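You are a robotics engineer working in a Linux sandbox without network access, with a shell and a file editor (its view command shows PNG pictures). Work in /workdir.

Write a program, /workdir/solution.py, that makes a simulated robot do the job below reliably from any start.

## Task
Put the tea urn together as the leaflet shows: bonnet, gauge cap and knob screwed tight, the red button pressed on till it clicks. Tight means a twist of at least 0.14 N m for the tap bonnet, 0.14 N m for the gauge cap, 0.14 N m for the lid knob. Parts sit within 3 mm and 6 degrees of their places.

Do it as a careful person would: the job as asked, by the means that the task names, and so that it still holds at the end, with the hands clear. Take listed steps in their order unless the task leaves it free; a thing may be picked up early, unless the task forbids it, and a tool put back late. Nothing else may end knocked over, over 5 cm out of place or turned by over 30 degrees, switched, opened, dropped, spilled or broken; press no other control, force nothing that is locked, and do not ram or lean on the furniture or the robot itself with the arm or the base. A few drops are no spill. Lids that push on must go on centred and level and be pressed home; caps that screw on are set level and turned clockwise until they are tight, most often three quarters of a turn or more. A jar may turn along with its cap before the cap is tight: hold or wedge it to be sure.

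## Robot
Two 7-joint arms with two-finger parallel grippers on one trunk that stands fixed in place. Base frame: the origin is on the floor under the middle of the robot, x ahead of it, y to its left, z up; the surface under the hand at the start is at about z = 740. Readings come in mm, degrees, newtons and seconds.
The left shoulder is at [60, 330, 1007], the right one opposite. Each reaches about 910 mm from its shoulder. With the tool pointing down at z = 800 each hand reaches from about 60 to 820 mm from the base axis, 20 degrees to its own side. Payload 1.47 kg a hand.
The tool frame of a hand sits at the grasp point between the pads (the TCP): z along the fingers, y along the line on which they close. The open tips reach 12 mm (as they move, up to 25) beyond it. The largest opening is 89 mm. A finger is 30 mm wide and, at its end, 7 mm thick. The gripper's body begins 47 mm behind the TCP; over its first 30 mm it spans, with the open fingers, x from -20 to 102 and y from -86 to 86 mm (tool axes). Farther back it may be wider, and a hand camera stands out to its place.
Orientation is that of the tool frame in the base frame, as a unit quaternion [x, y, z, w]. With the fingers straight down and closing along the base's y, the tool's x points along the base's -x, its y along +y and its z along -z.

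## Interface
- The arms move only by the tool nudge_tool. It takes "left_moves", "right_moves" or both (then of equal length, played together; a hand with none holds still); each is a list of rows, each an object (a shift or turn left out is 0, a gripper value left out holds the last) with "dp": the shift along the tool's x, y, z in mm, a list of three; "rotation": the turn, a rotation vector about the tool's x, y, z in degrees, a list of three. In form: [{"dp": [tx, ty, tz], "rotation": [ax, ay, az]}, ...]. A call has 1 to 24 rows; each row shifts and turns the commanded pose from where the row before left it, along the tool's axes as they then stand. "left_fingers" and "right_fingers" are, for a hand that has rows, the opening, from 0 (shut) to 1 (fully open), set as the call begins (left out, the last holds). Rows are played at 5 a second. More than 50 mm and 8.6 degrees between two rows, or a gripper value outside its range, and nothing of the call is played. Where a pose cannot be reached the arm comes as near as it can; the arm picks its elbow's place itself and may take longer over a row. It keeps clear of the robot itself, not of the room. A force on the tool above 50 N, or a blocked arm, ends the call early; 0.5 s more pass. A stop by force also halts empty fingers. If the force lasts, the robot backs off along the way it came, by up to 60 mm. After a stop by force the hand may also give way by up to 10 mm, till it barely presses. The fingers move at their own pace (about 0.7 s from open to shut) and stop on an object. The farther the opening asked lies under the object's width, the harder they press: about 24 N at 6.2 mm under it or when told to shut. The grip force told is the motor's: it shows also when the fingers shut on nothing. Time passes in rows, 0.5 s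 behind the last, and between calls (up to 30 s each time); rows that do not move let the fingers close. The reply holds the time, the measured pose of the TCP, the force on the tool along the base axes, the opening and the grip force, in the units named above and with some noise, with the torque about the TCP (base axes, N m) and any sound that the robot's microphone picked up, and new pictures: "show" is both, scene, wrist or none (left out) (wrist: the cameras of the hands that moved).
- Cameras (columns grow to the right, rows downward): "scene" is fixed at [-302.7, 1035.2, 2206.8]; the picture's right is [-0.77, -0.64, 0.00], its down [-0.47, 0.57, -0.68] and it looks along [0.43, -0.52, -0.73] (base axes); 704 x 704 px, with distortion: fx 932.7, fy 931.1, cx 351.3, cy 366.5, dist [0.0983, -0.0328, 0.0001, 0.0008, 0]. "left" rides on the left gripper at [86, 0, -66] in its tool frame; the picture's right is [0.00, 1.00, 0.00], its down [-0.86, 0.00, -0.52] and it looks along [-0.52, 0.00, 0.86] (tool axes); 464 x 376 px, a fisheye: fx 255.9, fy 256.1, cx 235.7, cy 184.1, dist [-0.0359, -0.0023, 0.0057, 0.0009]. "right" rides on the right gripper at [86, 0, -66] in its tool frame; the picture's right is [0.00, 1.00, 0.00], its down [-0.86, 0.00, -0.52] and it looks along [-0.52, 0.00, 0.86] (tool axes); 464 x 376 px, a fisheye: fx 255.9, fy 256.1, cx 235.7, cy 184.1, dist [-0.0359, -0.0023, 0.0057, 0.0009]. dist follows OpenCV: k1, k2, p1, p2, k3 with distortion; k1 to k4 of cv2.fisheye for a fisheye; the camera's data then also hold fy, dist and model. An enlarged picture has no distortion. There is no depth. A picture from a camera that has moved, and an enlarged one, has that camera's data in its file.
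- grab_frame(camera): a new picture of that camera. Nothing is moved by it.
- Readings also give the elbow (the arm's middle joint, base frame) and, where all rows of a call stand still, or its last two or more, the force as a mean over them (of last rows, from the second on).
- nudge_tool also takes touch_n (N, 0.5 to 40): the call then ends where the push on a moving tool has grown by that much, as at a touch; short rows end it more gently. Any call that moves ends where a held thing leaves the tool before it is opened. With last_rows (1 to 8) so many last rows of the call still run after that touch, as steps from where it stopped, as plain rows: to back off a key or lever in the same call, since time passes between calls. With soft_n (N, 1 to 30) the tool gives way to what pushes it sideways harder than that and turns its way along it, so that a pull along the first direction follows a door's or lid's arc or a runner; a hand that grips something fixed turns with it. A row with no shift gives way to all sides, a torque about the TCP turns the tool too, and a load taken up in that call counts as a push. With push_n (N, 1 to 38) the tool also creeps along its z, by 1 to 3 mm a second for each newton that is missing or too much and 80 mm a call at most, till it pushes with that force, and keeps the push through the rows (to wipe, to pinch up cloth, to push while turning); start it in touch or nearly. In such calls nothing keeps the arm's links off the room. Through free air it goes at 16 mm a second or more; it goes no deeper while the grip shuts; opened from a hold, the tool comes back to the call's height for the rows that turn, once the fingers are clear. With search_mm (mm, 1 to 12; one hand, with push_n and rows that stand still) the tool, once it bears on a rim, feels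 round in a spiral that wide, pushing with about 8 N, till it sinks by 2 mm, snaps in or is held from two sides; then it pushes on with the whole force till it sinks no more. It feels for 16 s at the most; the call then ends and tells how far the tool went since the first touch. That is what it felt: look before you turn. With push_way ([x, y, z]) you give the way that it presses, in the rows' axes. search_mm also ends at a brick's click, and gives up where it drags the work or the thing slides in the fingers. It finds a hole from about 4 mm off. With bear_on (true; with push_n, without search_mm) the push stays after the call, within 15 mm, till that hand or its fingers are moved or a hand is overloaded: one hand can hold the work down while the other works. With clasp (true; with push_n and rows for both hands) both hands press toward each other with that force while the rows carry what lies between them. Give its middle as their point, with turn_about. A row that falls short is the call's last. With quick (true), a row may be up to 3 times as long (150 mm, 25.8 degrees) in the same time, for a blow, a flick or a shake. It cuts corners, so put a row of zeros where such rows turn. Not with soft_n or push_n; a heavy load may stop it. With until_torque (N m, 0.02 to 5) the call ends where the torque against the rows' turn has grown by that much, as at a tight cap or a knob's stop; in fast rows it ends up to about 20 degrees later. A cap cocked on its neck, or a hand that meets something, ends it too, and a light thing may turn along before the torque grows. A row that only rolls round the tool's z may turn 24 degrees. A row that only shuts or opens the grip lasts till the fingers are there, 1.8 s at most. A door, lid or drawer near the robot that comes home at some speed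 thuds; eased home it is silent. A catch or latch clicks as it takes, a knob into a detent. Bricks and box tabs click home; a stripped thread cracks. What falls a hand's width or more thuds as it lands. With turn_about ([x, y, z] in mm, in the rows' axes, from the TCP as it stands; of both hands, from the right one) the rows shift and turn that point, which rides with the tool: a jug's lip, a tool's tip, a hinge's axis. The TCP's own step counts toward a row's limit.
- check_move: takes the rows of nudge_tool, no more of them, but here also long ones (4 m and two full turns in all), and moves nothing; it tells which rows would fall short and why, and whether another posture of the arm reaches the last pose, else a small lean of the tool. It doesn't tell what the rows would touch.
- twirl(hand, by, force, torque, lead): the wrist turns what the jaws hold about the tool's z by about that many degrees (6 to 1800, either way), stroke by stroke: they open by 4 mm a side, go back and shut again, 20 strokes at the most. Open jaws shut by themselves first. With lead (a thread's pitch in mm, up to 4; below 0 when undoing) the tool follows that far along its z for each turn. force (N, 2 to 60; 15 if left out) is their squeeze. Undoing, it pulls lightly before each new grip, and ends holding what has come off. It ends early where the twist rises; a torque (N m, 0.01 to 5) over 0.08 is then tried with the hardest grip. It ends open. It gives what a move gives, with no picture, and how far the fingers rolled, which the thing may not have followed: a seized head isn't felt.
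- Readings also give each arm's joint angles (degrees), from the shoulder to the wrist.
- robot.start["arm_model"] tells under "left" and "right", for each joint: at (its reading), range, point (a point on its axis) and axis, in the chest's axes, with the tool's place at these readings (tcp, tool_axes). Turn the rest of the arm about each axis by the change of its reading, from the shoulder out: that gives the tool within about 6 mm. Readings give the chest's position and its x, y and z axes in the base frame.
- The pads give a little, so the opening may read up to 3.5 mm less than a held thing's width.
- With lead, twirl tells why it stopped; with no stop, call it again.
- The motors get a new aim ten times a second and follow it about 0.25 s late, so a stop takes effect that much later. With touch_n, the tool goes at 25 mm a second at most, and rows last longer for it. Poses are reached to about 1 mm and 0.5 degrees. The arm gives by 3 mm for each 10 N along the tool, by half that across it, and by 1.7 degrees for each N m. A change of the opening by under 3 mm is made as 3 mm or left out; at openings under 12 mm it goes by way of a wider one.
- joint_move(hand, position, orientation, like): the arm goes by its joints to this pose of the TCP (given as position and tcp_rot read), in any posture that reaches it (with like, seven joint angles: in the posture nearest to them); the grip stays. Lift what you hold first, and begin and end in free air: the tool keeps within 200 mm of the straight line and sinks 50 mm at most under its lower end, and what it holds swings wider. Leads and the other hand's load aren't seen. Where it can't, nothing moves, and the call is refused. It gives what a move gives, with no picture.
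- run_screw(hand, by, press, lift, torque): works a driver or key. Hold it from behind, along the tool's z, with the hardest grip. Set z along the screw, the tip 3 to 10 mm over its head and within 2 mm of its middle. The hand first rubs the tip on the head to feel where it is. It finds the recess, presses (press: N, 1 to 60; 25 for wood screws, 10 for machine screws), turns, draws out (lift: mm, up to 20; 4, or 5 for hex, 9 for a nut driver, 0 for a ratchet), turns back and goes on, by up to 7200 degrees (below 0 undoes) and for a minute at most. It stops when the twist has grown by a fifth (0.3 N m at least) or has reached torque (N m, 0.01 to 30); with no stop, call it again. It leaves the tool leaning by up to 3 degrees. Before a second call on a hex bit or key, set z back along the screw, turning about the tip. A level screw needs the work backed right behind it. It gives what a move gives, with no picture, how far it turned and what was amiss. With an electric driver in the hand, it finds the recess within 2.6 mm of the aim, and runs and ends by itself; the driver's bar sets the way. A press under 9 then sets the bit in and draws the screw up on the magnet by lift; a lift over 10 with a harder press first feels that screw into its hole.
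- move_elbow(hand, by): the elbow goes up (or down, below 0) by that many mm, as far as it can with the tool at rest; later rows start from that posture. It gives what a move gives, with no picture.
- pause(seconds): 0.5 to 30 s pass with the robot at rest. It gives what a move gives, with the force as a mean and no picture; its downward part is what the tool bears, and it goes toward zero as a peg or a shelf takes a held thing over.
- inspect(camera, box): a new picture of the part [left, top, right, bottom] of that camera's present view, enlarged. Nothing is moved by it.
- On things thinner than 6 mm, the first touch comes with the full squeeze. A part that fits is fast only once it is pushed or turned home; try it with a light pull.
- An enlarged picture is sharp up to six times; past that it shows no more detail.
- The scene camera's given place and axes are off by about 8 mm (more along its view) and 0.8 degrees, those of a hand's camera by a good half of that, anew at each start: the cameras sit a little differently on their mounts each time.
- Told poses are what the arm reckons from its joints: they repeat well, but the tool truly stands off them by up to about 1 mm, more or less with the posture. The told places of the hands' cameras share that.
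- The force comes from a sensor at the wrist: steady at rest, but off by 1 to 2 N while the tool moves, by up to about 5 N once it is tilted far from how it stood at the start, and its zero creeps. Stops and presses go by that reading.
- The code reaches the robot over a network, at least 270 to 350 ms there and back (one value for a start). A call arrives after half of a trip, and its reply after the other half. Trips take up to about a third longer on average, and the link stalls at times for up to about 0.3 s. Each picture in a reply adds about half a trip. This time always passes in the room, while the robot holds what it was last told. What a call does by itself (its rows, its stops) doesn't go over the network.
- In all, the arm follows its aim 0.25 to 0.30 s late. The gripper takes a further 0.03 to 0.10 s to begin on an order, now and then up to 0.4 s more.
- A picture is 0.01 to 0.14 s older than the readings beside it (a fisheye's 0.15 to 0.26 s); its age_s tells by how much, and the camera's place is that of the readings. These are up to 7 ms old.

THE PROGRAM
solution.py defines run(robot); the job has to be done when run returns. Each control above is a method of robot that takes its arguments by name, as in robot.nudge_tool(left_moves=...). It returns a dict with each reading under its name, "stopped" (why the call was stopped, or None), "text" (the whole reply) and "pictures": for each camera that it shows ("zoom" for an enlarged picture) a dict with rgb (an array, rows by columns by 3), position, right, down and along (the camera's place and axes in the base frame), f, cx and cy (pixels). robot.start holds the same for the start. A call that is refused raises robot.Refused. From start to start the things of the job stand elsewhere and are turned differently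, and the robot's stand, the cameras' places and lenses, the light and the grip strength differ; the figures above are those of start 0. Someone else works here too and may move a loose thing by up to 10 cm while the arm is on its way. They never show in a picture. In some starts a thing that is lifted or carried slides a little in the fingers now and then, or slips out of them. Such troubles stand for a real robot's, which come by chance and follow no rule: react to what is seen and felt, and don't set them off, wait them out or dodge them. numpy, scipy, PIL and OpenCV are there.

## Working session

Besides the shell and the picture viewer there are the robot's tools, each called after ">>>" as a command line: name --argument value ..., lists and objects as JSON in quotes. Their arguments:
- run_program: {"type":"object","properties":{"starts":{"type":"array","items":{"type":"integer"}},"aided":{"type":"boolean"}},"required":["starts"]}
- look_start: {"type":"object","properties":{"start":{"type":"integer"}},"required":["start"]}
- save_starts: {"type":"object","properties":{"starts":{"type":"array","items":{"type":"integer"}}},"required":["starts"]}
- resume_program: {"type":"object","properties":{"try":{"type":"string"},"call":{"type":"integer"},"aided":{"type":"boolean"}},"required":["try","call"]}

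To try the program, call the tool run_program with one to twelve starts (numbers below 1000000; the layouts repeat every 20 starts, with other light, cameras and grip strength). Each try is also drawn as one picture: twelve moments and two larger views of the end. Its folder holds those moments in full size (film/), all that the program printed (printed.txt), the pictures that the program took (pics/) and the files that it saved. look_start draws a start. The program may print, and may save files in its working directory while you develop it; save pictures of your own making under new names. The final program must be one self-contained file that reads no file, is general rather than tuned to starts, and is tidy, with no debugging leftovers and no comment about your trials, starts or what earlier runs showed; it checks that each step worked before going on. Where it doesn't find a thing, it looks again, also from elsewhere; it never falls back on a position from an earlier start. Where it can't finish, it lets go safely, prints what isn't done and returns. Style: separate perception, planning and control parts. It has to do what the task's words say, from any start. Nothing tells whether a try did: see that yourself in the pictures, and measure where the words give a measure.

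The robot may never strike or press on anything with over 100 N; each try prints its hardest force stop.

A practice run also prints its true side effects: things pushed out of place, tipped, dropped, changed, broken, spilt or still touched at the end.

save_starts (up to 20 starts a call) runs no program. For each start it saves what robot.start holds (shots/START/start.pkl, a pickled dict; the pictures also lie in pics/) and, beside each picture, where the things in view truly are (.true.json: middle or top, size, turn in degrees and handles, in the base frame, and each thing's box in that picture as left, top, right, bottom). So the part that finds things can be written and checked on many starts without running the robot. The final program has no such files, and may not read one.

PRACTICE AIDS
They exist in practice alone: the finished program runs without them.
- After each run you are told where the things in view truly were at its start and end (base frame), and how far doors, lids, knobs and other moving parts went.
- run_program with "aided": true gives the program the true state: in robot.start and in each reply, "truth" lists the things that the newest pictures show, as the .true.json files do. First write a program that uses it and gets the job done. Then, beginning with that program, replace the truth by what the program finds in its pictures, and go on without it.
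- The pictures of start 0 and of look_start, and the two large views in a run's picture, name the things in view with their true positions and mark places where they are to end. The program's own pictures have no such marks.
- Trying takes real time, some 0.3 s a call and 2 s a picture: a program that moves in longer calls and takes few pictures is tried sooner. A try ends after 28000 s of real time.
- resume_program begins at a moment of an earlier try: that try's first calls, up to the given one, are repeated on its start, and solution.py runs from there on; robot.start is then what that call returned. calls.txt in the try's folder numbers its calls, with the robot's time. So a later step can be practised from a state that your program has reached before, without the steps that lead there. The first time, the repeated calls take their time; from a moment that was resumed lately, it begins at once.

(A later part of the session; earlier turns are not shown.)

```bash
cd /workdir; cat src/20_perception.py
```

```text
# ======================================================================================
# Perception: fitting the models' edges to pictures
# ======================================================================================

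def edge_field(image, floor):
    """The direction of the edge at each pixel, its angle doubled; about 1 long where the edge is clear."""
    dx, dy = (cv2.Sobel(image, cv2.CV_32F, *order, scale=1 / 8) for order in ((1, 0), (0, 1)))
    xx, yy, xy = ((a * b).sum(axis=2) for a, b in ((dx, dx), (dy, dy), (dx, dy)))
    return np.dstack([yy - xx, -2 * xy]) / (xx + yy + floor ** 2)[..., None]


def doubled(directions):
    """Directions in a plane, in the form in which an edge field holds them."""
    x, y = unit(directions).T
    return np.stack([x * x - y * y, 2 * x * y], axis=1)


class View:
    """One picture with its camera."""

    def __init__(self, picture, place, mount, blockers=()):
        self.rgb = picture["rgb"]
        self.fisheye = picture.get("model") == "fisheye"
        self.focal = np.array([picture["f"], picture.get("fy", picture["f"])])
        self.centre = np.array([picture["cx"], picture["cy"]])
        self.bend = picture.get("dist")
        self.told = shift(*place)
        self.told[:3, :3] = Rotation.from_matrix(np.stack([picture[k] for k in ("right", "down", "along")], 1)).as_matrix()
        self.pose = self.told @ mount
        self.blockers = list(blockers)
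        self.grain = 1.0 if self.fisheye else 1.6
        self.image = cv2.GaussianBlur(np.sqrt(self.rgb.astype(np.float32) * 255), (0, 0), 0.75 * self.grain)
        steps = np.linalg.norm(self.image[:, 1:] - self.image[:, :-1], axis=2)
        self.noise = max(float(np.percentile(steps, 35)), 0.3)
        self.blurs = {}

    def blurred_edges(self, blur):
        if blur not in self.blurs:
            self.blurs[blur] = cv2.GaussianBlur(edge_field(self.image, 3 * self.noise), (0, 0), blur)
        return self.blurs[blur]

    def pixels(self, points):
        """Where points given in the camera's frame show."""
        if self.fisheye:
            off = np.hypot(points[..., 0], points[..., 1]) + 1e-9
            angle = np.arctan2(off, points[..., 2])
            flat = points[..., :2] * (angle * np.polyval([*self.bend[::-1], 1], angle ** 2) / off)[..., None]
        else:
            flat = points[..., :2] / np.maximum(points[..., 2:], 1.0)
        return flat * self.focal + self.centre

    def project(self, points):
        return self.pixels(apply(inverse(self.pose), points))

    def inside(self, pixels, margin=3):
        height, width = self.rgb.shape[:2]
        within = (pixels > margin).all(-1) & (pixels < (width - 1 - margin, height - 1 - margin)).all(-1)
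        return within & (np.linalg.norm(pixels - self.centre, axis=-1) < 250) if self.fisheye else within

    def tint(self):
        """Each pixel's brightness, redness and blueness, counted from those of the blue table."""
        red, green, blue = cv2.split(np.log(cv2.GaussianBlur(self.rgb.astype(np.float32), (0, 0), 1.0) + 4))
        tint = np.dstack([green, red - green, blue - green])
        return tint - np.median(tint[abs(blue - red - np.percentile(blue - red, 88)) < 0.08], axis=0)

    def clear(self):
        """One for the pixels in which no blocker shows, else zero."""
        mask = np.ones(self.rgb.shape[:2], np.float32)
        for shape, pose in self.blockers:
            for solid in shape.solids:
                points = apply(inverse(self.pose) @ pose, solid.skin(15))
                points = points[unit(points)[:, 2] > 0.3]
                if len(points):
                    cv2.fillConvexPoly(mask, cv2.convexHull(self.pixels(points).astype(np.int32)), 0)
        return cv2.erode(mask, np.ones((5, 5), np.uint8))

    def edge_points(self, shape, pose):
        """The shape's edge points, in its own frame, that this view should show."""
        eye = apply(inverse(pose), place_of(self.pose))
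        rows = shape.outline(eye)
        rows = rows[self.inside(self.project(apply(pose, rows[:, :3])))]
        for blocker, where in [(shape, pose), *self.blockers]:
            back = inverse(where)
            rows = rows[~blocker.hides(apply(back @ pose, rows[:, :3]), apply(back, place_of(self.pose)))]
        return rows

    def nearest_edges(self, pixels, normals, reach):
        """How far along each normal the best edge lies, and how far it stands out of the noise."""
        offsets = np.arange(-reach - 1, reach + 1.01, 0.5) * self.grain
        spots = (pixels[:, None] + normals[:, None] * offsets[:, None]).astype(np.float32)
        along = np.stack([-normals[:, 1], normals[:, 0]], 1)[:, None].astype(np.float32) * self.grain
        profile = sum(cv2.remap(self.image, spots + k * along, None, cv2.INTER_CUBIC, borderMode=cv2.BORDER_REPLICATE)
                      for k in (-1, 0, 1)) / 3
        slope = np.linalg.norm(profile[:, 2:] - profile[:, :-2], axis=2) / self.grain
        before, here, after, offsets = slope[:, :-2], slope[:, 1:-1], slope[:, 2:], offsets[2:-2]
        merit = here * (here >= after) * (here > before) * np.exp(-0.5 * (offsets / (0.6 * reach * self.grain)) ** 2)
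        best = np.arange(len(pixels)), merit.argmax(axis=1)
        fine = 0.25 * (before[best] - after[best]) / np.minimum(before[best] - 2 * here[best] + after[best], -1e-6)
        found = merit[best] > 0
        return (offsets[best[1]] / self.grain + fine) * found, here[best] * found / self.noise


@dataclass
class Fit:
    values: np.ndarray
    support: float   # the share of the edge points that lie on an edge in the picture
    count: int = 0

    @property
    def merit(self):
        return self.count * (self.support - 0.5)


def fit_edges(sightings, model, spread, values, reaches):
    """Finds the values for which the shapes' edges lie on the edges in the pictures.

    Sightings are pairs of view and shape. model(values) sets the views' poses, if it has a say in
    them, and gives each shape's pose. The values are expected within their spread around zero.
    """
    def project(trial, ahead=0.0):
        return [view.project(apply(pose, rows[:, :3] + ahead * rows[:, 3:])) / view.grain
                for (view, _), pose, rows in zip(sightings, model(trial), edges)]

    for reach in reaches:
        edges = [view.edge_points(shape, pose) for (view, shape), pose in zip(sightings, model(values))]
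        if sum(map(len, edges)) < 12:
            return Fit(values, 0.0)
        pixels = project(values)
        normals = [unit(ahead - here)[:, ::-1] * (1, -1) for here, ahead in zip(pixels, project(values, 0.1))]
        found = [view.nearest_edges(here * view.grain, normal, reach)
                 for (view, _), here, normal in zip(sightings, pixels, normals) if len(here)]
        offsets, strengths = (np.concatenate(column) for column in zip(*found))
        pixels, normals = np.vstack(pixels), np.vstack(normals)
        slopes = np.stack([((np.vstack(project(values + step)) - pixels) * normals).sum(1) / 0.01
                           for step in 0.01 * np.eye(len(values))], axis=1)
        trust = np.clip(strengths / 3 - 0.6, 0, 1)
        step = np.zeros(len(values))
        for _ in range(6):
            misses = offsets - slopes @ step
            weights = trust / (1 + (misses / (0.25 * reach)) ** 2) ** 2
            normal_matrix = slopes.T @ (slopes * weights[:, None]) + np.diag(spread ** -2)
            step = np.linalg.solve(normal_matrix, slopes.T @ (weights * offsets) - values / spread ** 2)
        values = values + step
    model(values)
    return Fit(values, float(np.mean(trust * (abs(misses) < 0.6 * reach))), len(trust))


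def sweep(view, shape, model, spread, grid, blur):
    """For each row of the grid, in spreads, how well the shape's edges run along edges in the picture."""
    pose = model(0 * spread)
    rows = view.edge_points(shape, pose)
    if len(rows) < 12:
        return np.zeros(len(grid))
    pixels = view.project(apply(pose, rows[:, :3]))
    ways = doubled(view.project(apply(pose, rows[:, :3] + 0.1 * rows[:, 3:])) - pixels)
    slopes = np.stack([view.project(apply(model(values), rows[:, :3])) - pixels for values in np.diag(spread)])
    spots = (pixels + np.tensordot(grid, slopes, 1)).astype(np.float32)
    return (cv2.remap(view.blurred_edges(blur), spots, None, cv2.INTER_LINEAR) * ways).sum(axis=2).mean(axis=1)


def scan(view, shape, model, spread):
    """Of a grid of values, the ones at which most of the shape's edges run along edges in the picture."""
    points = view.edge_points(shape, model(0 * spread))[:, :3]
    if len(points) < 12:
        return 0 * spread
    pixels = view.project(apply(model(0 * spread), points))
    spans = np.array([norm(view.project(apply(model(values), points)) - pixels) for values in np.diag(spread)])
    spans, step = spans / math.sqrt(len(points)), 1.5 * view.grain
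    while np.prod(2 * (3 * spans // step) + 1) > 9000:
        step *= 1.1
    grid = np.array(list(itertools.product(*(np.arange(-(3 * span // step), 3 * span // step + 1) * step / span for span in spans))))
    scores = sweep(view, shape, model, spread, grid, step / 2)
    return grid[np.argmax(scores / max(scores.max(), 1e-3) - 0.02 * (grid ** 2).sum(axis=1))] * spread


def refine(views, shape, pose, spread, pivot=(0, 0, 0)):
    """Fits a shape's pose and tells the share of its edges that show.

    The spread tells how far it may shift along its own axes and turn about them, at the pivot.
    """
    free = np.flatnonzero(spread)
    spread = np.array(spread, float)[free]

    def moved(values):
        return pose @ about(pivot, nudge(np.eye(6)[free].T @ values))

    fit = fit_edges([(view, shape) for view in views], lambda values: [moved(values)] * len(views), spread,
                    scan(views[0], shape, moved, spread), (6, 4, 3, 2, 1.5))
    return moved(fit.values), fit.support


# Brightness, redness and blueness of surfaces, counted from the table's.
PALETTE = {"table": (0, 0, 0), "grey": (0.1, 0.2, -0.18), "black": (-0.6, 0.18, -0.15),
           "red": (-0.5, 1.1, -0.2), "blue": (-0.3, -0.3, 0.3), "green": (0, 0, -0.9)}


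def likeness(tint, colour):
    """How sure it is that a tint is of this colour rather than of another one."""
    odds = {name: np.exp(-np.linalg.norm((tint - values) * (0.4, 1, 1), axis=-1) / 0.05) for name, values in PALETTE.items()}
    return odds[colour] / sum(odds.values())


class Chart:
    """Several views, laid onto level planes over a patch of the table."""

    def __init__(self, views, low, high, step):
        self.views, self.step = views, step
        self.x, self.y = (np.arange(low[i], high[i], 4 * step)[:, None] + step * np.arange(4) for i in range(2))
        self.nodes = np.meshgrid(self.x.mean(axis=1), self.y.mean(axis=1))
        self.x, self.y = self.x.ravel(), self.y.ravel()
        self.clears, self.tints = [view.clear() for view in views], [view.tint() for view in views]
        self.planes = {}

    def laid(self, layers, height):
        """For each view, its layer on the plane at this height, and how well it sees each spot."""
        nodes = np.dstack([*self.nodes, np.full_like(self.nodes[0], TABLE + height)])
        for view, layer, clear in zip(self.views, layers, self.clears):
            pixels = view.project(nodes)
            near = view.inside(pixels, 6) * np.minimum(1, 450 / np.linalg.norm(nodes - place_of(view.pose), axis=2)) ** 3
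            pixels, near = (cv2.resize(coarse.astype(np.float32), None, fx=4, fy=4) for coarse in (pixels, near))
            flat, seen = (cv2.remap(image, pixels, None, cv2.INTER_LINEAR) for image in (layer, clear))
            yield flat, (seen * near)[..., None]

    def edges(self, height):
        if height not in self.planes:
            total, count = 0.0, 0.15
            for view, (flat, weight) in zip(self.views, self.laid([view.image for view in self.views], height)):
                total, count = total + weight * edge_field(flat, 4 * view.noise), count + weight
            self.planes[height] = total / count
        return self.planes[height]

    def mean(self, layers, height):
        total, count = 0.0, 0.02
        for flat, weight in self.laid(layers, height):
            total, count = total + weight * flat.reshape(*weight.shape[:2], -1), count + weight
        return total / count

    @cached_property
    def bare(self):
        """Where at least one view shows the table itself."""
        return np.any([(np.linalg.norm(flat[..., 1:], axis=2) < 0.1) & (weight[..., 0] > 0.1)
                       for flat, weight in self.laid(self.tints, 0)], axis=0)

    def cover(self, height):
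        """For each spot on the plane at this height, the share of the views that show something other than the table."""
        return self.mean([(np.linalg.norm(tint[..., 1:], axis=2) > 0.07).astype(np.float32) for tint in self.tints], height)[..., 0]

    def backdrop(self, things):
        """The cover and the tint against which newcomers show later on, when these things may have gone."""
        cover = np.minimum(self.cover(6), 1 - 0.55 * self.footprints(things, 6))
        return cv2.dilate(cover, np.ones((5, 5), np.uint8)), self.mean(self.tints, 10)

    def patches(self, gain):
        """The middles of the patches that have a high gain, the clearest first."""
        new = cv2.morphologyEx((gain > 0.2).astype(np.uint8), cv2.MORPH_OPEN, np.ones((3, 3), np.uint8))
        count, labels = cv2.connectedComponents(cv2.morphologyEx(new, cv2.MORPH_CLOSE, np.ones((11, 11), np.uint8)))
        numbers = sorted(range(1, count), key=lambda number: -np.sum(gain[labels == number] ** 4))
        middles = [cv2.minAreaRect(cv2.findNonZero((labels == number).astype(np.uint8)))[0]
                   for number in numbers if gain[labels == number].max() > 0.4]
        return [np.array([self.x[0] + column * self.step, self.y[0] + row * self.step, TABLE]) for column, row in middles]

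    def newcomers(self, backdrop, things, blockers):
        """Where something has come to lie on the table between these things, and where on top of them."""
        cover, tint = backdrop
        taken, hidden = self.footprints(things, 3), self.footprints(blockers, 6)
        change = np.linalg.norm(cv2.GaussianBlur(self.mean(self.tints, 10) - tint, (0, 0), 1.5), axis=2)
        return self.patches((self.cover(6) - cover) * ~taken), self.patches(0.7 * change * (taken & ~hidden))

    def footprints(self, things, margin):
        """Where these things stand, with a margin round each."""
        mask = np.zeros(self.bare.shape, np.uint8)
        for solid, pose in ((solid, pose) for shape, pose in things for solid in shape.solids):
            cells = (apply(pose, solid.skin(8))[:, :2] - (self.x[0], self.y[0])) / self.step
            outline = cv2.convexHull(cells.astype(np.int32))
            cv2.polylines(cv2.fillConvexPoly(mask, outline, 1), [outline], True, 1, int(2 * margin / self.step))
        return mask > 0

    def ground(self, covered):
        covered = covered.astype(np.uint8)
        outside, inside = (cv2.distanceTransform(mask, cv2.DIST_L2, 3) for mask in (1 - covered, covered))
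        return Ground(np.minimum(outside - inside, 1000) * self.step, (self.x[0], self.y[0]), self.step)

    def unknown(self, things):
        """The ground that something other than these things covers, and the ground that is not on the table."""
        bare = cv2.morphologyEx(self.bare.astype(np.uint8), cv2.MORPH_OPEN, np.ones((15, 15), np.uint8))
        table = cv2.fillConvexPoly(0 * bare, cv2.convexHull(cv2.findNonZero(bare)), 1)
        covered = ((table > bare) & ~self.footprints(things, 25)).astype(np.uint8)
        return self.ground(cv2.morphologyEx(covered, cv2.MORPH_OPEN, np.ones((21, 21), np.uint8))), self.ground(1 - table)

    def gather(self, layer, offsets, weights):
        """For each spot, the weighted sum of the layer at these offsets from it."""
        cells = np.round(offsets[:, :2] / self.step).astype(int)
        half = abs(cells).max()
        kernel = np.zeros((2 * half + 1, 2 * half + 1), np.float32)
        np.add.at(kernel, tuple((cells + half).T[::-1]), weights)
        return cv2.filter2D(layer.astype(np.float32), -1, kernel, borderType=cv2.BORDER_CONSTANT)

    def match(self, shape, yaw=0.0):
        """For each spot, how well the shape's level edges would fit if it stood there."""
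        rows = shape.outline(500 * UP)
        rows = rows[(abs(rows[:, 5]) < 0.1) & ~shape.hides(rows[:, :3], 500 * UP)]
        places, ways = apply(turn(z=yaw), rows[:, :3]), doubled(apply(turn(z=yaw), rows[:, 3:])[:, :2])
        heights = np.round(places[:, 2])
        return sum(self.gather(self.edges(height)[..., i], places[heights == height], ways[heights == height, i])
                   for height in np.unique(heights) for i in range(2)) / len(rows)

    def spot(self, row, column):
        return shift(self.x[column], self.y[row], TABLE)

    def peaks(self, scores, count):
        """Rows and columns of the highest local peaks."""
        peaks = np.argwhere(scores >= cv2.dilate(scores, np.ones((15, 15), np.uint8)))
        return peaks[np.argsort(-scores[tuple(peaks.T)])[:count]]


def find_rim(views, low, high, step):
    """Where the urn stands, roughly."""
    chart = Chart(views, low, high, step)
    return chart.spot(*chart.peaks(chart.match(RIM), 1)[0])


def rate_spots(chart, part):
    """For each spot, how well the part would fit there, and at which yaw."""
    scores, yaws = chart.match(part.sign), np.zeros(chart.bare.shape, np.uint8)
    for yaw in range(6, 180 if part.oblong else 90 if part.stands else 0, 6):
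        match = chart.match(part.sign, yaw)
        yaws[match > scores], scores = yaw, np.maximum(match, scores)
    around = circle(np.hypot(*part.sign.skin()[:, :2].T).max() + 9, 0)
    scores *= np.minimum(1, 0.25 + chart.gather(chart.bare, around, 1 / len(around)))
    if part.colour:
        tint = cv2.GaussianBlur(chart.mean(chart.tints, 0.7 * part.height), (0, 0), 0.3 * part.radius / chart.step)
        scores *= 0.25 + 0.75 * likeness(tint, part.colour)
    elif part.sign.size < 20:   # too small for its edges alone: it also has to be a speck on the bare table
        speck = cv2.GaussianBlur(chart.cover(part.height / 2), (0, 0), 0.4 * part.radius / chart.step)
        scores = np.sqrt(np.maximum(scores, 0) * speck) * (1 - chart.gather(speck, 1.15 * around, 1 / len(around))) ** 2
    return scores.astype(np.float32), yaws


def share_out(chart, ratings):
    """Gives each part one of the likely spots, each spot once. Tells the pose of its sign and its score."""
    spots, reach = [], int(12 / chart.step)
    for peak in itertools.chain(*zip(*(chart.peaks(scores, 8) for scores, _ in ratings.values()))):
        if all(norm(peak - spot) > 2 * reach for spot in spots):
            spots.append(peak)

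    def best_near(scores, spot):
        low = np.maximum(spot - reach, 0)
        window = scores[low[0]:spot[0] + reach + 1, low[1]:spot[1] + reach + 1]
        return tuple(low + np.unravel_index(window.argmax(), window.shape))

    merits = np.array([[scores[best_near(scores, spot)] for spot in spots] for scores, _ in ratings.values()])
    for index, choice in zip(*linear_sum_assignment(-merits ** 2)):
        part, (scores, yaws) = list(ratings.items())[index]
        cell = best_near(scores, spots[choice])
        yield part, chart.spot(*cell) @ turn(z=float(yaws[cell])), scores[cell]


def find_parts(chart, parts, known, misses):
    """The poses of those parts that show, the large ones being looked for first.

    Known things cover their ground. Misses are pairs of a part and a place where it turned out not to be.
    """
    found, known = {}, list(known)
    for large, least in (True, 0.35), (False, 0.2):
        ratings = {part: rate_spots(chart, part) for part in parts if (part.sign.size > 40) == large}
        for part, (scores, _) in ratings.items():
            scores[chart.footprints(known, 8)] = 0
            scores[chart.footprints([(SPRING, pose) for missed, pose in misses if missed is part], 8)] *= 0.6
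        for part, pose, score in share_out(chart, ratings) if ratings else ():
            log('spot', part.name, '%.2f' % score, place_of(pose)[:2])
            if score > least:
                found[part] = pose @ shift(z=part.stands)
                known.append((part.sign, pose))
    return found


def calibrate(views, urn):
    """How a camera sits on its mount, and where the urn stands, from views of the urn from all sides."""
    def model(values):
        for view in views:
            view.pose = view.told @ nudge(values[:6])
        return [urn @ nudge([*values[6:8], 0, 0, 0, values[8]])] * len(views)

    def guess(depth):
        """First values, from where the rim shows in each view if the camera sits this much farther ahead."""
        start = depth * np.eye(9)[2]
        model(start)
        rims = [find_rim([view], place_of(urn) - 140, place_of(urn) + 140, 2.0) for view in views]
        slopes = [np.hstack([-(inverse(urn) @ view.told)[:2, :3], np.zeros((2, 3)), np.eye(2, 3)]) for view in views]
        misses = [place_of(inverse(urn) @ rim)[:2] for rim in rims]
        return start + np.linalg.lstsq(np.vstack(slopes), np.concatenate(misses), rcond=0.05)[0]

    spread, fits = np.array([6, 6, 10, 0.6, 0.6, 0.6, 20, 20, 2]), []
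    for depth in 0, -11, 11, -22, 22:
        fits.append(fit_edges([(view, URN) for view in views], model, spread, guess(depth), (14, 12, 10, 8, 6, 4, 3, 2, 1.5, 1.5)))
        log('   calfit', depth, fits[-1].values, '%.2f' % fits[-1].support)
        if fits[-1].support > 0.75:
            break
    fit = max(fits, key=lambda fit: fit.support)
    return nudge(fit.values[:6]), model(fit.values)[0], fit.support


def find_in_hand(view, part, expected, tool):
    """The pose of a held part, which may have slid or swivelled between the pads; None if it doesn't show."""
    pads = apply(inverse(expected) @ tool, (0, 0, 15))
    swivel = 1.0 * (part.oblong or abs(pads[1]) > 10)
    as_taken, support = refine([view], part.shape, expected, (1.5, 1.0, 0.3, 0.7, 1, swivel), pads)
    slid, more = refine([view], part.shape, expected, (3, 0.7, 3, 0, 5, 0), pads)
    slid, more = refine([view], part.shape, slid, (1.0, 0.5, 1.0, 0.7, 2, swivel), pads)
    log('   inhand', part.name, '%.2f %.2f' % (support, more), place_of(inverse(expected) @ slid), rotation_of(inverse(expected) @ slid))
    if max(support, more) < 0.3:
        return None
    return slid if more > support + 0.12 else as_taken


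def guess_lying(views, part, point, tilt, roll):
    """The three likeliest poses of a part that lies this way up, its middle near a point on the ground."""
    reach, guesses, chosen = np.full(2, 10 + 0.15 * part.shape.size), [], {}
    grid = np.array(list(itertools.product(np.linspace(-1, 1, 25), repeat=2)))
    blur = norm(np.diff(views[0].project([point, point + (*reach, 0)]), axis=0)) / 30
    for yaw in range(0, 360 if tilt % 180 or roll else 180 if part.oblong else 1, 6):
        pose = shift(*point) @ turn(z=yaw) @ part.lying(tilt, roll)
        scores = sum(sweep(view, part.all_round, lambda values: shift(*values) @ pose, reach, grid, blur) for view in views)
        guesses.append((scores.max(), yaw, shift(*reach * grid[scores.argmax()]) @ pose))
    for _, yaw, pose in sorted(guesses, key=lambda guess: -guess[0]):
        if all(abs(wrap(yaw - other)) > 25 for other in chosen):
            chosen[yaw] = pose
    return list(chosen.values())[:3]


def fit_lying(views, part, guess):
    """Fits a part's pose in all six ways. Each view may be off by a little on its own."""
    def moved(values):
        return about(apply(guess, (0, 0, part.height / 2)), nudge(values)) @ guess

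    def model(values):
        pose = moved(values)
        return [shift(*view.pose[:3, :2] @ aside) @ pose for view, aside in zip(views, values[6:].reshape(-1, 2))]

    spread = np.array([2, 2, 3, 6, 6, 6] + [0.3, 0.3] * len(views))
    fit = fit_edges([(view, part.all_round) for view in views], model, spread, 0 * spread, (10, 8, 6, 4, 3, 3))
    log('   lying', round(tilt_of(guess)), round(yaw_of(guess)), '%.0f %.2f' % (fit.merit, fit.support), fit.values)
    return moved(fit.values), fit


def best_lying(views, part, point, ways):
    """The best fit of a part that lies one of these ways up near this point on the ground."""
    for _ in range(3):
        fits = [fit_lying(views, part, guess) for way in ways for guess in guess_lying(views, part, point, *way)]
        pose, fit = max(fits, key=lambda pair: pair[1].merit)
        before, point = point, np.array([*apply(pose, (0, 0, part.height / 2))[:2], point[2]])
        if norm(point - before) < (6 + 0.08 * part.shape.size if fit.support > 0.85 else 2):
            break
    return pose, fit


def find_lying(views, part, point):
    """The pose of a part that lies any way up near this point on the ground, and the share of its edges that show."""
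    pose, fit = best_lying(views, part, point, [(tilt, 0) for tilt in (*part.tilts, *part.leans)])
    if fit.support < 0.85 and not part.leans:
        pose, fit = max((pose, fit), best_lying(views, part, point, part.propped), key=lambda pair: pair[1].merit)
    if pose[2, 2] > 0 and part.shape.size * norm(pose[:2, 2]) < 2.5:
        pose = shift(*place_of(pose)) @ turn(z=yaw_of(pose))
    lowest = apply(pose, part.skin)[:, 2].min() - TABLE
    log('   found', part.name, apply(pose, (0, 0, part.height / 2)), 'tilt %.0f low %.1f sup %.2f' % (tilt_of(pose), lowest, fit.support))
    return shift(z=-lowest * (abs(lowest) < 3)) @ pose, fit.support * (lowest > -3.5)
```

```bash
cd /workdir; cat src/50_job.py
```

```text
# ======================================================================================
# The job
# ======================================================================================

# Where a hand looks the table over from: how far ahead, how far to its own side, how high, and its yaw.
OVERVIEW = [(325, 205, 330, 0), (440, 120, 330, 90), (620, 120, 330, 90), (685, 300, 330, 180), (620, 520, 330, 270), (415, 520, 330, 270)]
STATIONS = {"left": np.array(OVERVIEW), "right": np.array([*OVERVIEW, (520, 0, 390, 0), (400, 0, 390, 0)])}
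DETOURS = [(0, 0, 0, 0), (-35, -35, 0, 20), (-20, 45, 0, 35)]
# Where it looks at the urn from to learn how its camera sits: how far ahead of the urn, and its yaw.
AROUND_URN = [(-90, 0), (-20, 0), (0, 90), (0, 180)]
SURE, LIKELY = 0.75, 0.62   # shares of a part's edges that show in a close look
MOVES, FAILURES = 16, 7   # how often one part may be gone for, and how often that may go wrong
LOOKS = 3   # how often a held part is lined up before it is put back


class Job:
    """Finds the urn and its parts, and fits one part after the other."""

    def __init__(self, robot):
        self.hands = {side: Hand(robot, side) for side in ("right", "left")}
        self.arms = {side: hand.arm for side, hand in self.hands.items()}
        self.hand = self.hands["right"]
        bases = [(ARM_BASE, shift(*arm.shoulder[:2], TABLE)) for arm in self.arms.values()]
        self.room = Room([(PLATFORM, shift(z=TABLE)), *bases])
        self.calibrated = set()
        self.backdrop = None
        self.misses = []     # parts, each with a pose at which a close look didn't show it
        self.grip = None
        self.origin = None   # where the held part was taken from

    # Looking around

    def park(self, hand):
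        hand.travel(self.room, shift(290, 520 * hand.arm.sign, 1110) @ attitude(90 * hand.arm.sign))

    def call_on(self, side):
        """The hand of this side, with the other one out of its way."""
        for hand in self.hands.values():
            if hand.side != side:
                self.park(hand)
        self.hand = self.hands[side]
        return self.hand

    def look_from(self, stations):
        """Views from these places and yaws, or from as near to them as the arm gets."""
        hand, views = self.hand, []
        for place, yaw in stations:
            pose = within_reach(hand.arm, shift(*place) @ attitude(yaw * hand.arm.sign))
            if pose is not None:
                hand.travel(self.room, pose, opening=FULL_OPENING)
                hand.rest()
                views.append(hand.frame())
        return views

    def find_urn(self, overview):
        """Finds the urn and, from it, how the camera of the working hand sits."""
        room = self.room
        urn = find_rim(overview, (250, -350), (850, 350), 4.0) if room.urn is None else room.urn
        views = self.look_from((apply(urn, (ahead, ahead / 3, 345)), yaw) for ahead, yaw in AROUND_URN)
        mount, urn, support = calibrate(views, urn)
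        log('cal', place_of(mount), rotation_of(mount), place_of(urn), yaw_of(urn), support)
        if support < 0.62:
            raise Trouble("the urn's edges don't show clearly")
        self.hand.mount, room.urn = mount, urn if room.urn is None else blend(room.urn, urn, 0.5)
        self.calibrated.add(self.hand.side)

    def survey(self, detour):
        """Looks the table over with both hands and notes where the parts stand whose place isn't known."""
        room, views = self.room, []
        for side in sorted(self.hands, key=lambda side: side != self.hand.side):
            hand = self.call_on(side)
            overview = self.look_from(((x, y * hand.arm.sign, TABLE + z), yaw) for x, y, z, yaw in STATIONS[side] + detour)
            if side not in self.calibrated:
                self.find_urn(overview)
            for view in overview:
                view.pose = view.told @ hand.mount
                view.blockers += room.blockers()
            views += overview
        chart = Chart(views, (100, -760), (940, 720), 1.5)
        wanted = [part for part in PARTS if part not in room.fitted and part not in room.loose]
        if GAUGE_TUBE in wanted:
            room.holder = None
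        found = find_parts(chart, wanted, room.things(), self.misses)
        room.loose.update(found)
        if GAUGE_TUBE in found:
            room.holder = found[GAUGE_TUBE] @ shift(z=-GAUGE_TUBE.stands)
        clutter, room.brink = chart.unknown(room.things())
        room.clutter = clutter.shared_with(room.clutter)
        if self.backdrop is None:
            self.backdrop = chart.backdrop(room.things())
        return chart

    def examine(self, part, place):
        """Looks at a place on the table from several sides. Tells how the part may lie there, and how surely it does."""
        room, size, views, place = self.room, part.shape.size, [], self.room.ground_at(place)
        side, looks = plan_looks(self.arms, room, place, 85 + 0.8 * size)
        for tool in looks:
            self.call_on(side).travel(room, tool, opening=FULL_OPENING)
            self.hand.rest()
            views.append(self.hand.close_up(place + circle(0.7 * size + 25, 0)[:, :3]))
            views[-1].blockers += room.around(place)
        pose, support = find_lying(views, part, place) if views else (None, 0.0)
        if support < SURE:
            self.misses.append((part, shift(*place)))
            if views and clearance(room.things(), apply(pose, part.skin), 1.0) < -2.5:
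                return pose, 0.0
        return pose, support

    def look_for(self, part, places, lost_at):
        """Notes the part at the first of these places where it surely lies, or else at the likeliest. Tells whether it did."""
        best = LIKELY
        for place in places:
            pose, support = self.examine(part, place)
            support -= max(0.0, norm((place - lost_at)[:2]) - 250) / 2000
            if support > best:
                best, likeliest = support, pose
            if best > SURE:
                break
        if best > LIKELY:
            self.room.loose[part] = likeliest
        return best > LIKELY

    def search(self, part):
        """Finds a part that isn't where it was. What was taken for another part may turn out to be this one."""
        room, lost_at = self.room, place_of(self.hand.pose)
        for detour in DETOURS:
            chart = self.survey(detour)
            guesses = [place_of(room.loose.pop(part)) - part.stands * UP] if part in room.loose else []
            between, on_top = ([place for place in places if room.is_open(place)]
                               for places in chart.newcomers(self.backdrop, room.things(), room.blockers()))
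            log('search', part.name, guesses, between, on_top)
            if self.look_for(part, [*between[:1], *guesses, *on_top[:1], *between[1:3], *on_top[1:2]], lost_at):
                return
            if detour is not DETOURS[-1]:
                room.loose.clear()
        raise Impasse(f"the {part.name} is not to be seen on the table")

    def locate(self, part):
        """The part's pose by a close look, or None if it isn't where it was last seen."""
        expected, view = self.room.loose[part], self.hand.frame()
        view.blockers += self.room.around(place_of(expected), part)
        seen, support = refine([view], part.shape, expected, (3, 3, 0, 0, 0, 4 * part.oblong))
        confirmed = any(missed is part and norm(place_of(pose) - place_of(expected)) < 10 for missed, pose in self.misses)
        if support > (0.22 if confirmed else 0.35):
            return seen
        self.misses.append((part, expected))
        return None

    # Taking and setting down

    def approach(self, part, choice):
        """Brings a hand over the part. Gives the plan for it, with its grasp set right by a close look if it stands."""
        room = self.room
        for _ in range(3):
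            plans = plan_part(self.arms, room, part)
            if not plans:
                del room.loose[part]
                raise Trouble(f"no hand can take the {part.name} where it is")
            plan, expected = plans[choice % len(plans)], room.loose[part]
            log('plan', part.name, plan.side, 'pitch %.0f -> %.0f' % (180 - tilt_of(plan.grasp), 180 - tilt_of(plan.release)), 'yaw %.0f -> %.0f' % (wrap(yaw_of(plan.grasp) + 180), wrap(yaw_of(plan.release) + 180)), 'risk %.0f cost %.0f' % (plan.risk, plan.cost), 'tilt %.0f' % tilt_of(expected), 'final' if plan.final else ('to', place_of(plan.release @ inverse(plan.in_part)), round(tilt_of(plan.release @ inverse(plan.in_part)))))
            self.call_on(plan.side).travel(room, shift(z=start_height(part, expected)) @ plan.grasp, opening=plan.opening)
            seen = self.locate(part) if is_upright(expected) else expected
            if seen is None:
                del room.loose[part]
                raise Trouble(f"the {part.name} is not where it was seen")
            room.loose[part] = seen
            if mismatch(expected, seen) < 7:
                break
        return replace(plan, grasp=seen @ inverse(expected) @ plan.grasp)

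    def pick(self, part, plan):
        hand, pose = self.hand, self.room.loose[part]
        if is_upright(pose):
            above = shift(z=part.height - part.floor + 10) @ plan.grasp
            hand.probe(line(hand.aim, above, 5) + line(above, plan.grasp, 4), 4.0)
        else:
            del self.room.loose[part]
            hand.sink_to(plan.grasp, 4)
        if mismatch(hand.pose, plan.grasp) > 2.5:
            raise Trouble(f"the fingers didn't get down beside the {part.name}")
        hand.set_fingers(0)
        log('   gap', hand.gap, hand.squeeze, hand.force)
        held = inverse(hand.pose) @ plan.grasp @ inverse(plan.in_part)
        held[1, 3] = inverse(plan.in_part)[1, 3]
        self.grip = Grip(hand, part, held, plan.width if plan.final or plan.play == PLAY else hand.gap + 1)
        self.grip.make_sure()
        self.origin = self.grip.pose
        self.room.loose.pop(part, None)
        hand.rise_to(hand.aim[2, 3] + start_height(part, pose))

    def set_down(self, pose):
        """Lets the held part go at this pose, on the table or in its holder, and notes how it comes to rest."""
        grip, hand, part, room = self.grip, self.hand, self.grip.part, self.room
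        stays_upright = is_upright(self.origin) and is_upright(pose)
        in_holder = stays_upright and room.holder is not None and norm((pose - room.holder)[:2, 3]) < 15
        above = shift(z=(look_height(part) if stays_upright else SIDE_RISE) + 40 * in_holder) @ grip.tool_for(pose)
        hand.carry(room, above, grip.load)
        grip.make_sure()
        if in_holder:
            self.look_at_grip([])
            grip.pass_gate(yaw_of(pose), np.array([*pose[:2, 3], TABLE + HOLDER_TOP]), part.stands, part.stands - 6)
        else:
            hand.sink_to(shift(z=-3) @ grip.tool_for(pose), 11)
        rests = shift(*grip.pose[:2, 3], TABLE + part.stands * in_holder) @ turn(z=yaw_of(pose))
        middle = np.array([*apply(grip.pose, (0, 0, part.height / 2))[:2], TABLE])
        log('   set down', place_of(grip.pose), hand.stopped, hand.force)
        grip.let_go(3.5)
        grip.let_go(PLAY if stays_upright else SIDE_PLAY)
        self.grip = None
        hand.rise_to(above[2, 3])
        if stays_upright:
            room.loose[part] = rests
        else:
            self.look_for(part, [middle], middle)

    # Fitting

    def look_at_grip(self, around):
        """Looks at the held part and at these points. Notes how it sits in the fingers, and gives the view."""
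        grip, hand, part = self.grip, self.hand, self.grip.part
        view = hand.close_up(np.vstack([apply(grip.pose, part.skin), *around]))
        grip.make_sure()
        pose = find_in_hand(view, part, grip.pose, hand.pose)
        if pose is None:
            raise Trouble(f"the {part.name} doesn't sit in the fingers as it was taken")
        pads = apply(inverse(grip.held), (0, 0, 15))
        askew = shift(*-apply(inverse(hand.pose) @ pose, pads)[1] * hand.pose[:3, 1])   # the pads centre it, so the camera is off
        view.pose, pose = askew @ view.pose, askew @ pose
        hand.mount = blend(hand.mount, inverse(view.told) @ view.pose, 0.5)
        slid, grip.held = mismatch(grip.pose @ shift(*pads), pose @ shift(*pads)), inverse(hand.pose) @ pose
        log('   askew', place_of(askew), 'slid %.1f' % slid)
        if slid > 9:
            raise Trouble(f"the {part.name} has slid in the fingers")
        return view

    def line_up(self):
        """Looks at the held part and at its gates. Gives the points where the two will meet."""
        part, room = self.grip.part, self.room
        view = self.look_at_grip([apply(room.urn @ shift(*gate.place), gate.shape.outline(500 * UP)[:, :3]) for gate in part.gates])
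        view.blockers += [(part.shape, self.grip.pose), (URN, room.urn)]
        view.blockers += [(other.shape, room.site(other)) for other in room.fitted if other.site != part.gates[0].place]
        points = []
        for gate in part.gates:
            expected = room.urn @ shift(*gate.place)
            seen, support = refine([view], gate.shape, expected, (2, 2, 0, 0, 0, 0))
            off = (support > 0.4) * place_of(seen - expected)
            points.append(apply(room.urn, (*part.site[:2], gate.level)) + off)
            if not any(gate.place):   # a feature of the urn itself, which may have slid a little
                room.urn = shift(*off / 2) @ room.urn
        return points

    def bring_down(self, hover, facing):
        """Lowers the held part from where it hovers. If it finds no way down, it goes up for a new look."""
        grip, hand, part = self.grip, self.hand, self.grip.part
        for looks_left in reversed(range(LOOKS)):
            hand.move(hover, 20)
            points = self.line_up()
            if part is DRIP_PAN:
                points[0] -= 8 * self.room.urn[:3, 0]
            hand.move(grip.tool_for(foot_pose(facing, points[0], part.over)), 15)
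            hand.sounds.clear()
            try:
                return grip.hinge_in(facing, points[0]) if part is DRIP_GRID else grip.lower(facing, points)
            except Trouble as trouble:
                if not (looks_left and grip.holds):
                    raise
                print(f"{part.name}: {trouble}")
                log('TROUBLE', part.name, trouble)
                hand.rise_to(hand.aim[2, 3] + part.over - grip.foot)

    def seat(self, hover, facing):
        """Brings the held part onto its seat and makes it fast there."""
        grip, part = self.grip, self.grip.part
        self.bring_down(hover, facing)
        if grip.foot > part.rest + 3:
            grip.press(8)
        if abs(grip.foot - part.rest) > 3.5:
            raise Trouble(f"the {part.name} rests {grip.foot - part.rest:.0f} mm above its seat")
        if part.oblong:
            grip.slide_to(self.room.site(part))
        elif part.snaps:
            grip.snap_on()
        elif part.thread:
            Screwing(grip, self.room).run()

    def fit(self, plan):
        """Takes the held part to its site, makes it fast and looks whether it stays there."""
        grip, hand, part = self.grip, self.hand, self.grip.part
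        hover, mishap = hover_pose(part, plan.release), None
        hand.carry(self.room, shift(*part.entry) @ hover, grip.load)
        try:
            self.seat(hover, yaw_of(plan.release @ inverse(plan.in_part)))
        except Trouble as trouble:
            mishap = trouble
        stuck = mishap is not None and grip.holds and grip.is_fast()
        if mishap is None or stuck or not grip.holds:
            grip.let_go()
            self.grip = None
        hand.rise_to(hand.aim[2, 3] + part.over - grip.foot)
        if part.oblong:
            hand.move(shift(*part.entry) @ hover, 20)
        if stuck and part.fastens:
            raise Impasse(str(mishap))
        if self.grip is not None:
            raise mishap
        self.check(part, mishap)

    def look_at_site(self, part):
        """The pose of the part at its site, or None if it shows there neither from where the hand is nor from higher up."""
        hand, site = self.hand, self.room.site(part)
        for rise in 0, 25:
            hand.rise_to(hand.aim[2, 3] + rise)
            view = hand.close_up(apply(site, part.skin))
            view.blockers += self.room.fixed()
            seen, support = refine([view], part.shape, site, (1.5, 1.5, 3, 0, 0, 2 * part.oblong))
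            log('CHECK', part.name, place_of(inverse(site) @ seen), '%.2f' % support)
            if support > 0.3:
                return seen
        return None

    def check(self, part, mishap):
        """Counts the part as fitted if it shows in its place. One that has to be made fast can't have fallen into it."""
        seen = self.look_at_site(part)
        if seen is None:
            raise mishap or Trouble(f"the {part.name} doesn't show at its site")
        off = place_of(seen - self.room.site(part))
        if norm(off) > 5.5 or (mishap and part.fastens):
            if part.fastens and not mishap:
                raise Impasse(f"the {part.name} is fast {norm(off):.0f} mm from its place")
            self.room.loose[part] = seen
            raise mishap or Trouble(f"the {part.name} lies {norm(off):.0f} mm from its place")
        self.room.fitted.append(part)

    def recover(self):
        """Puts back what the hand still holds, or else opens it."""
        hand, grip = self.hand, self.grip
        if grip is not None and grip.holds:
            for pose in [self.origin, *free_spots(self.room, grip.part)[:3]]:
                try:
                    return self.set_down(pose)
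                except Trouble as trouble:
                    print(f"{grip.part.name}: {trouble}")
                    if not grip.holds:
                        break
        if hand.squeeze > 8:
            hand.set_fingers(hand.gap + 10)
        self.grip = None

    def work_on(self, part):
        failures = 0
        for _ in range(MOVES):
            try:
                if part not in self.room.loose:
                    self.search(part)
                plan = self.approach(part, failures // 2)
                self.pick(part, plan)
                if plan.final:
                    return self.fit(plan)
                self.set_down(plan.release @ inverse(plan.in_part))
            except Trouble as trouble:
                print(f"{part.name}: {trouble}")
                log('TROUBLE', part.name, trouble)
                self.recover()
                failures += 1
                if failures == FAILURES:
                    break
        raise Impasse(f"the {part.name} could not be fitted")

    def take_stock(self):
        """Finds the urn and the parts, from other places again if the first look doesn't do."""
        for hand in self.hands.values():
            hand.rise_to(TABLE + 390)
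        for detour in DETOURS:
            try:
                return self.survey(detour)
            except Trouble as trouble:
                print(f"Looking around: {trouble}")
        raise Impasse("the urn is not to be seen")

    def assemble(self):
        self.take_stock()
        for part in PARTS:
            self.work_on(part)

    def finish(self):
        for hand in self.hands.values():
            self.park(hand)


def run(robot):
    job = Job(robot)
    for stage in job.assemble, job.finish:
        try:
            stage()
        except (Trouble, Impasse) as reason:
            print(f"Stopped: {reason}.")
    left = [part.name for part in PARTS if part not in job.room.fitted]
    print(f"Not done: {', '.join(left)}." if left else "The urn is put together.")
```

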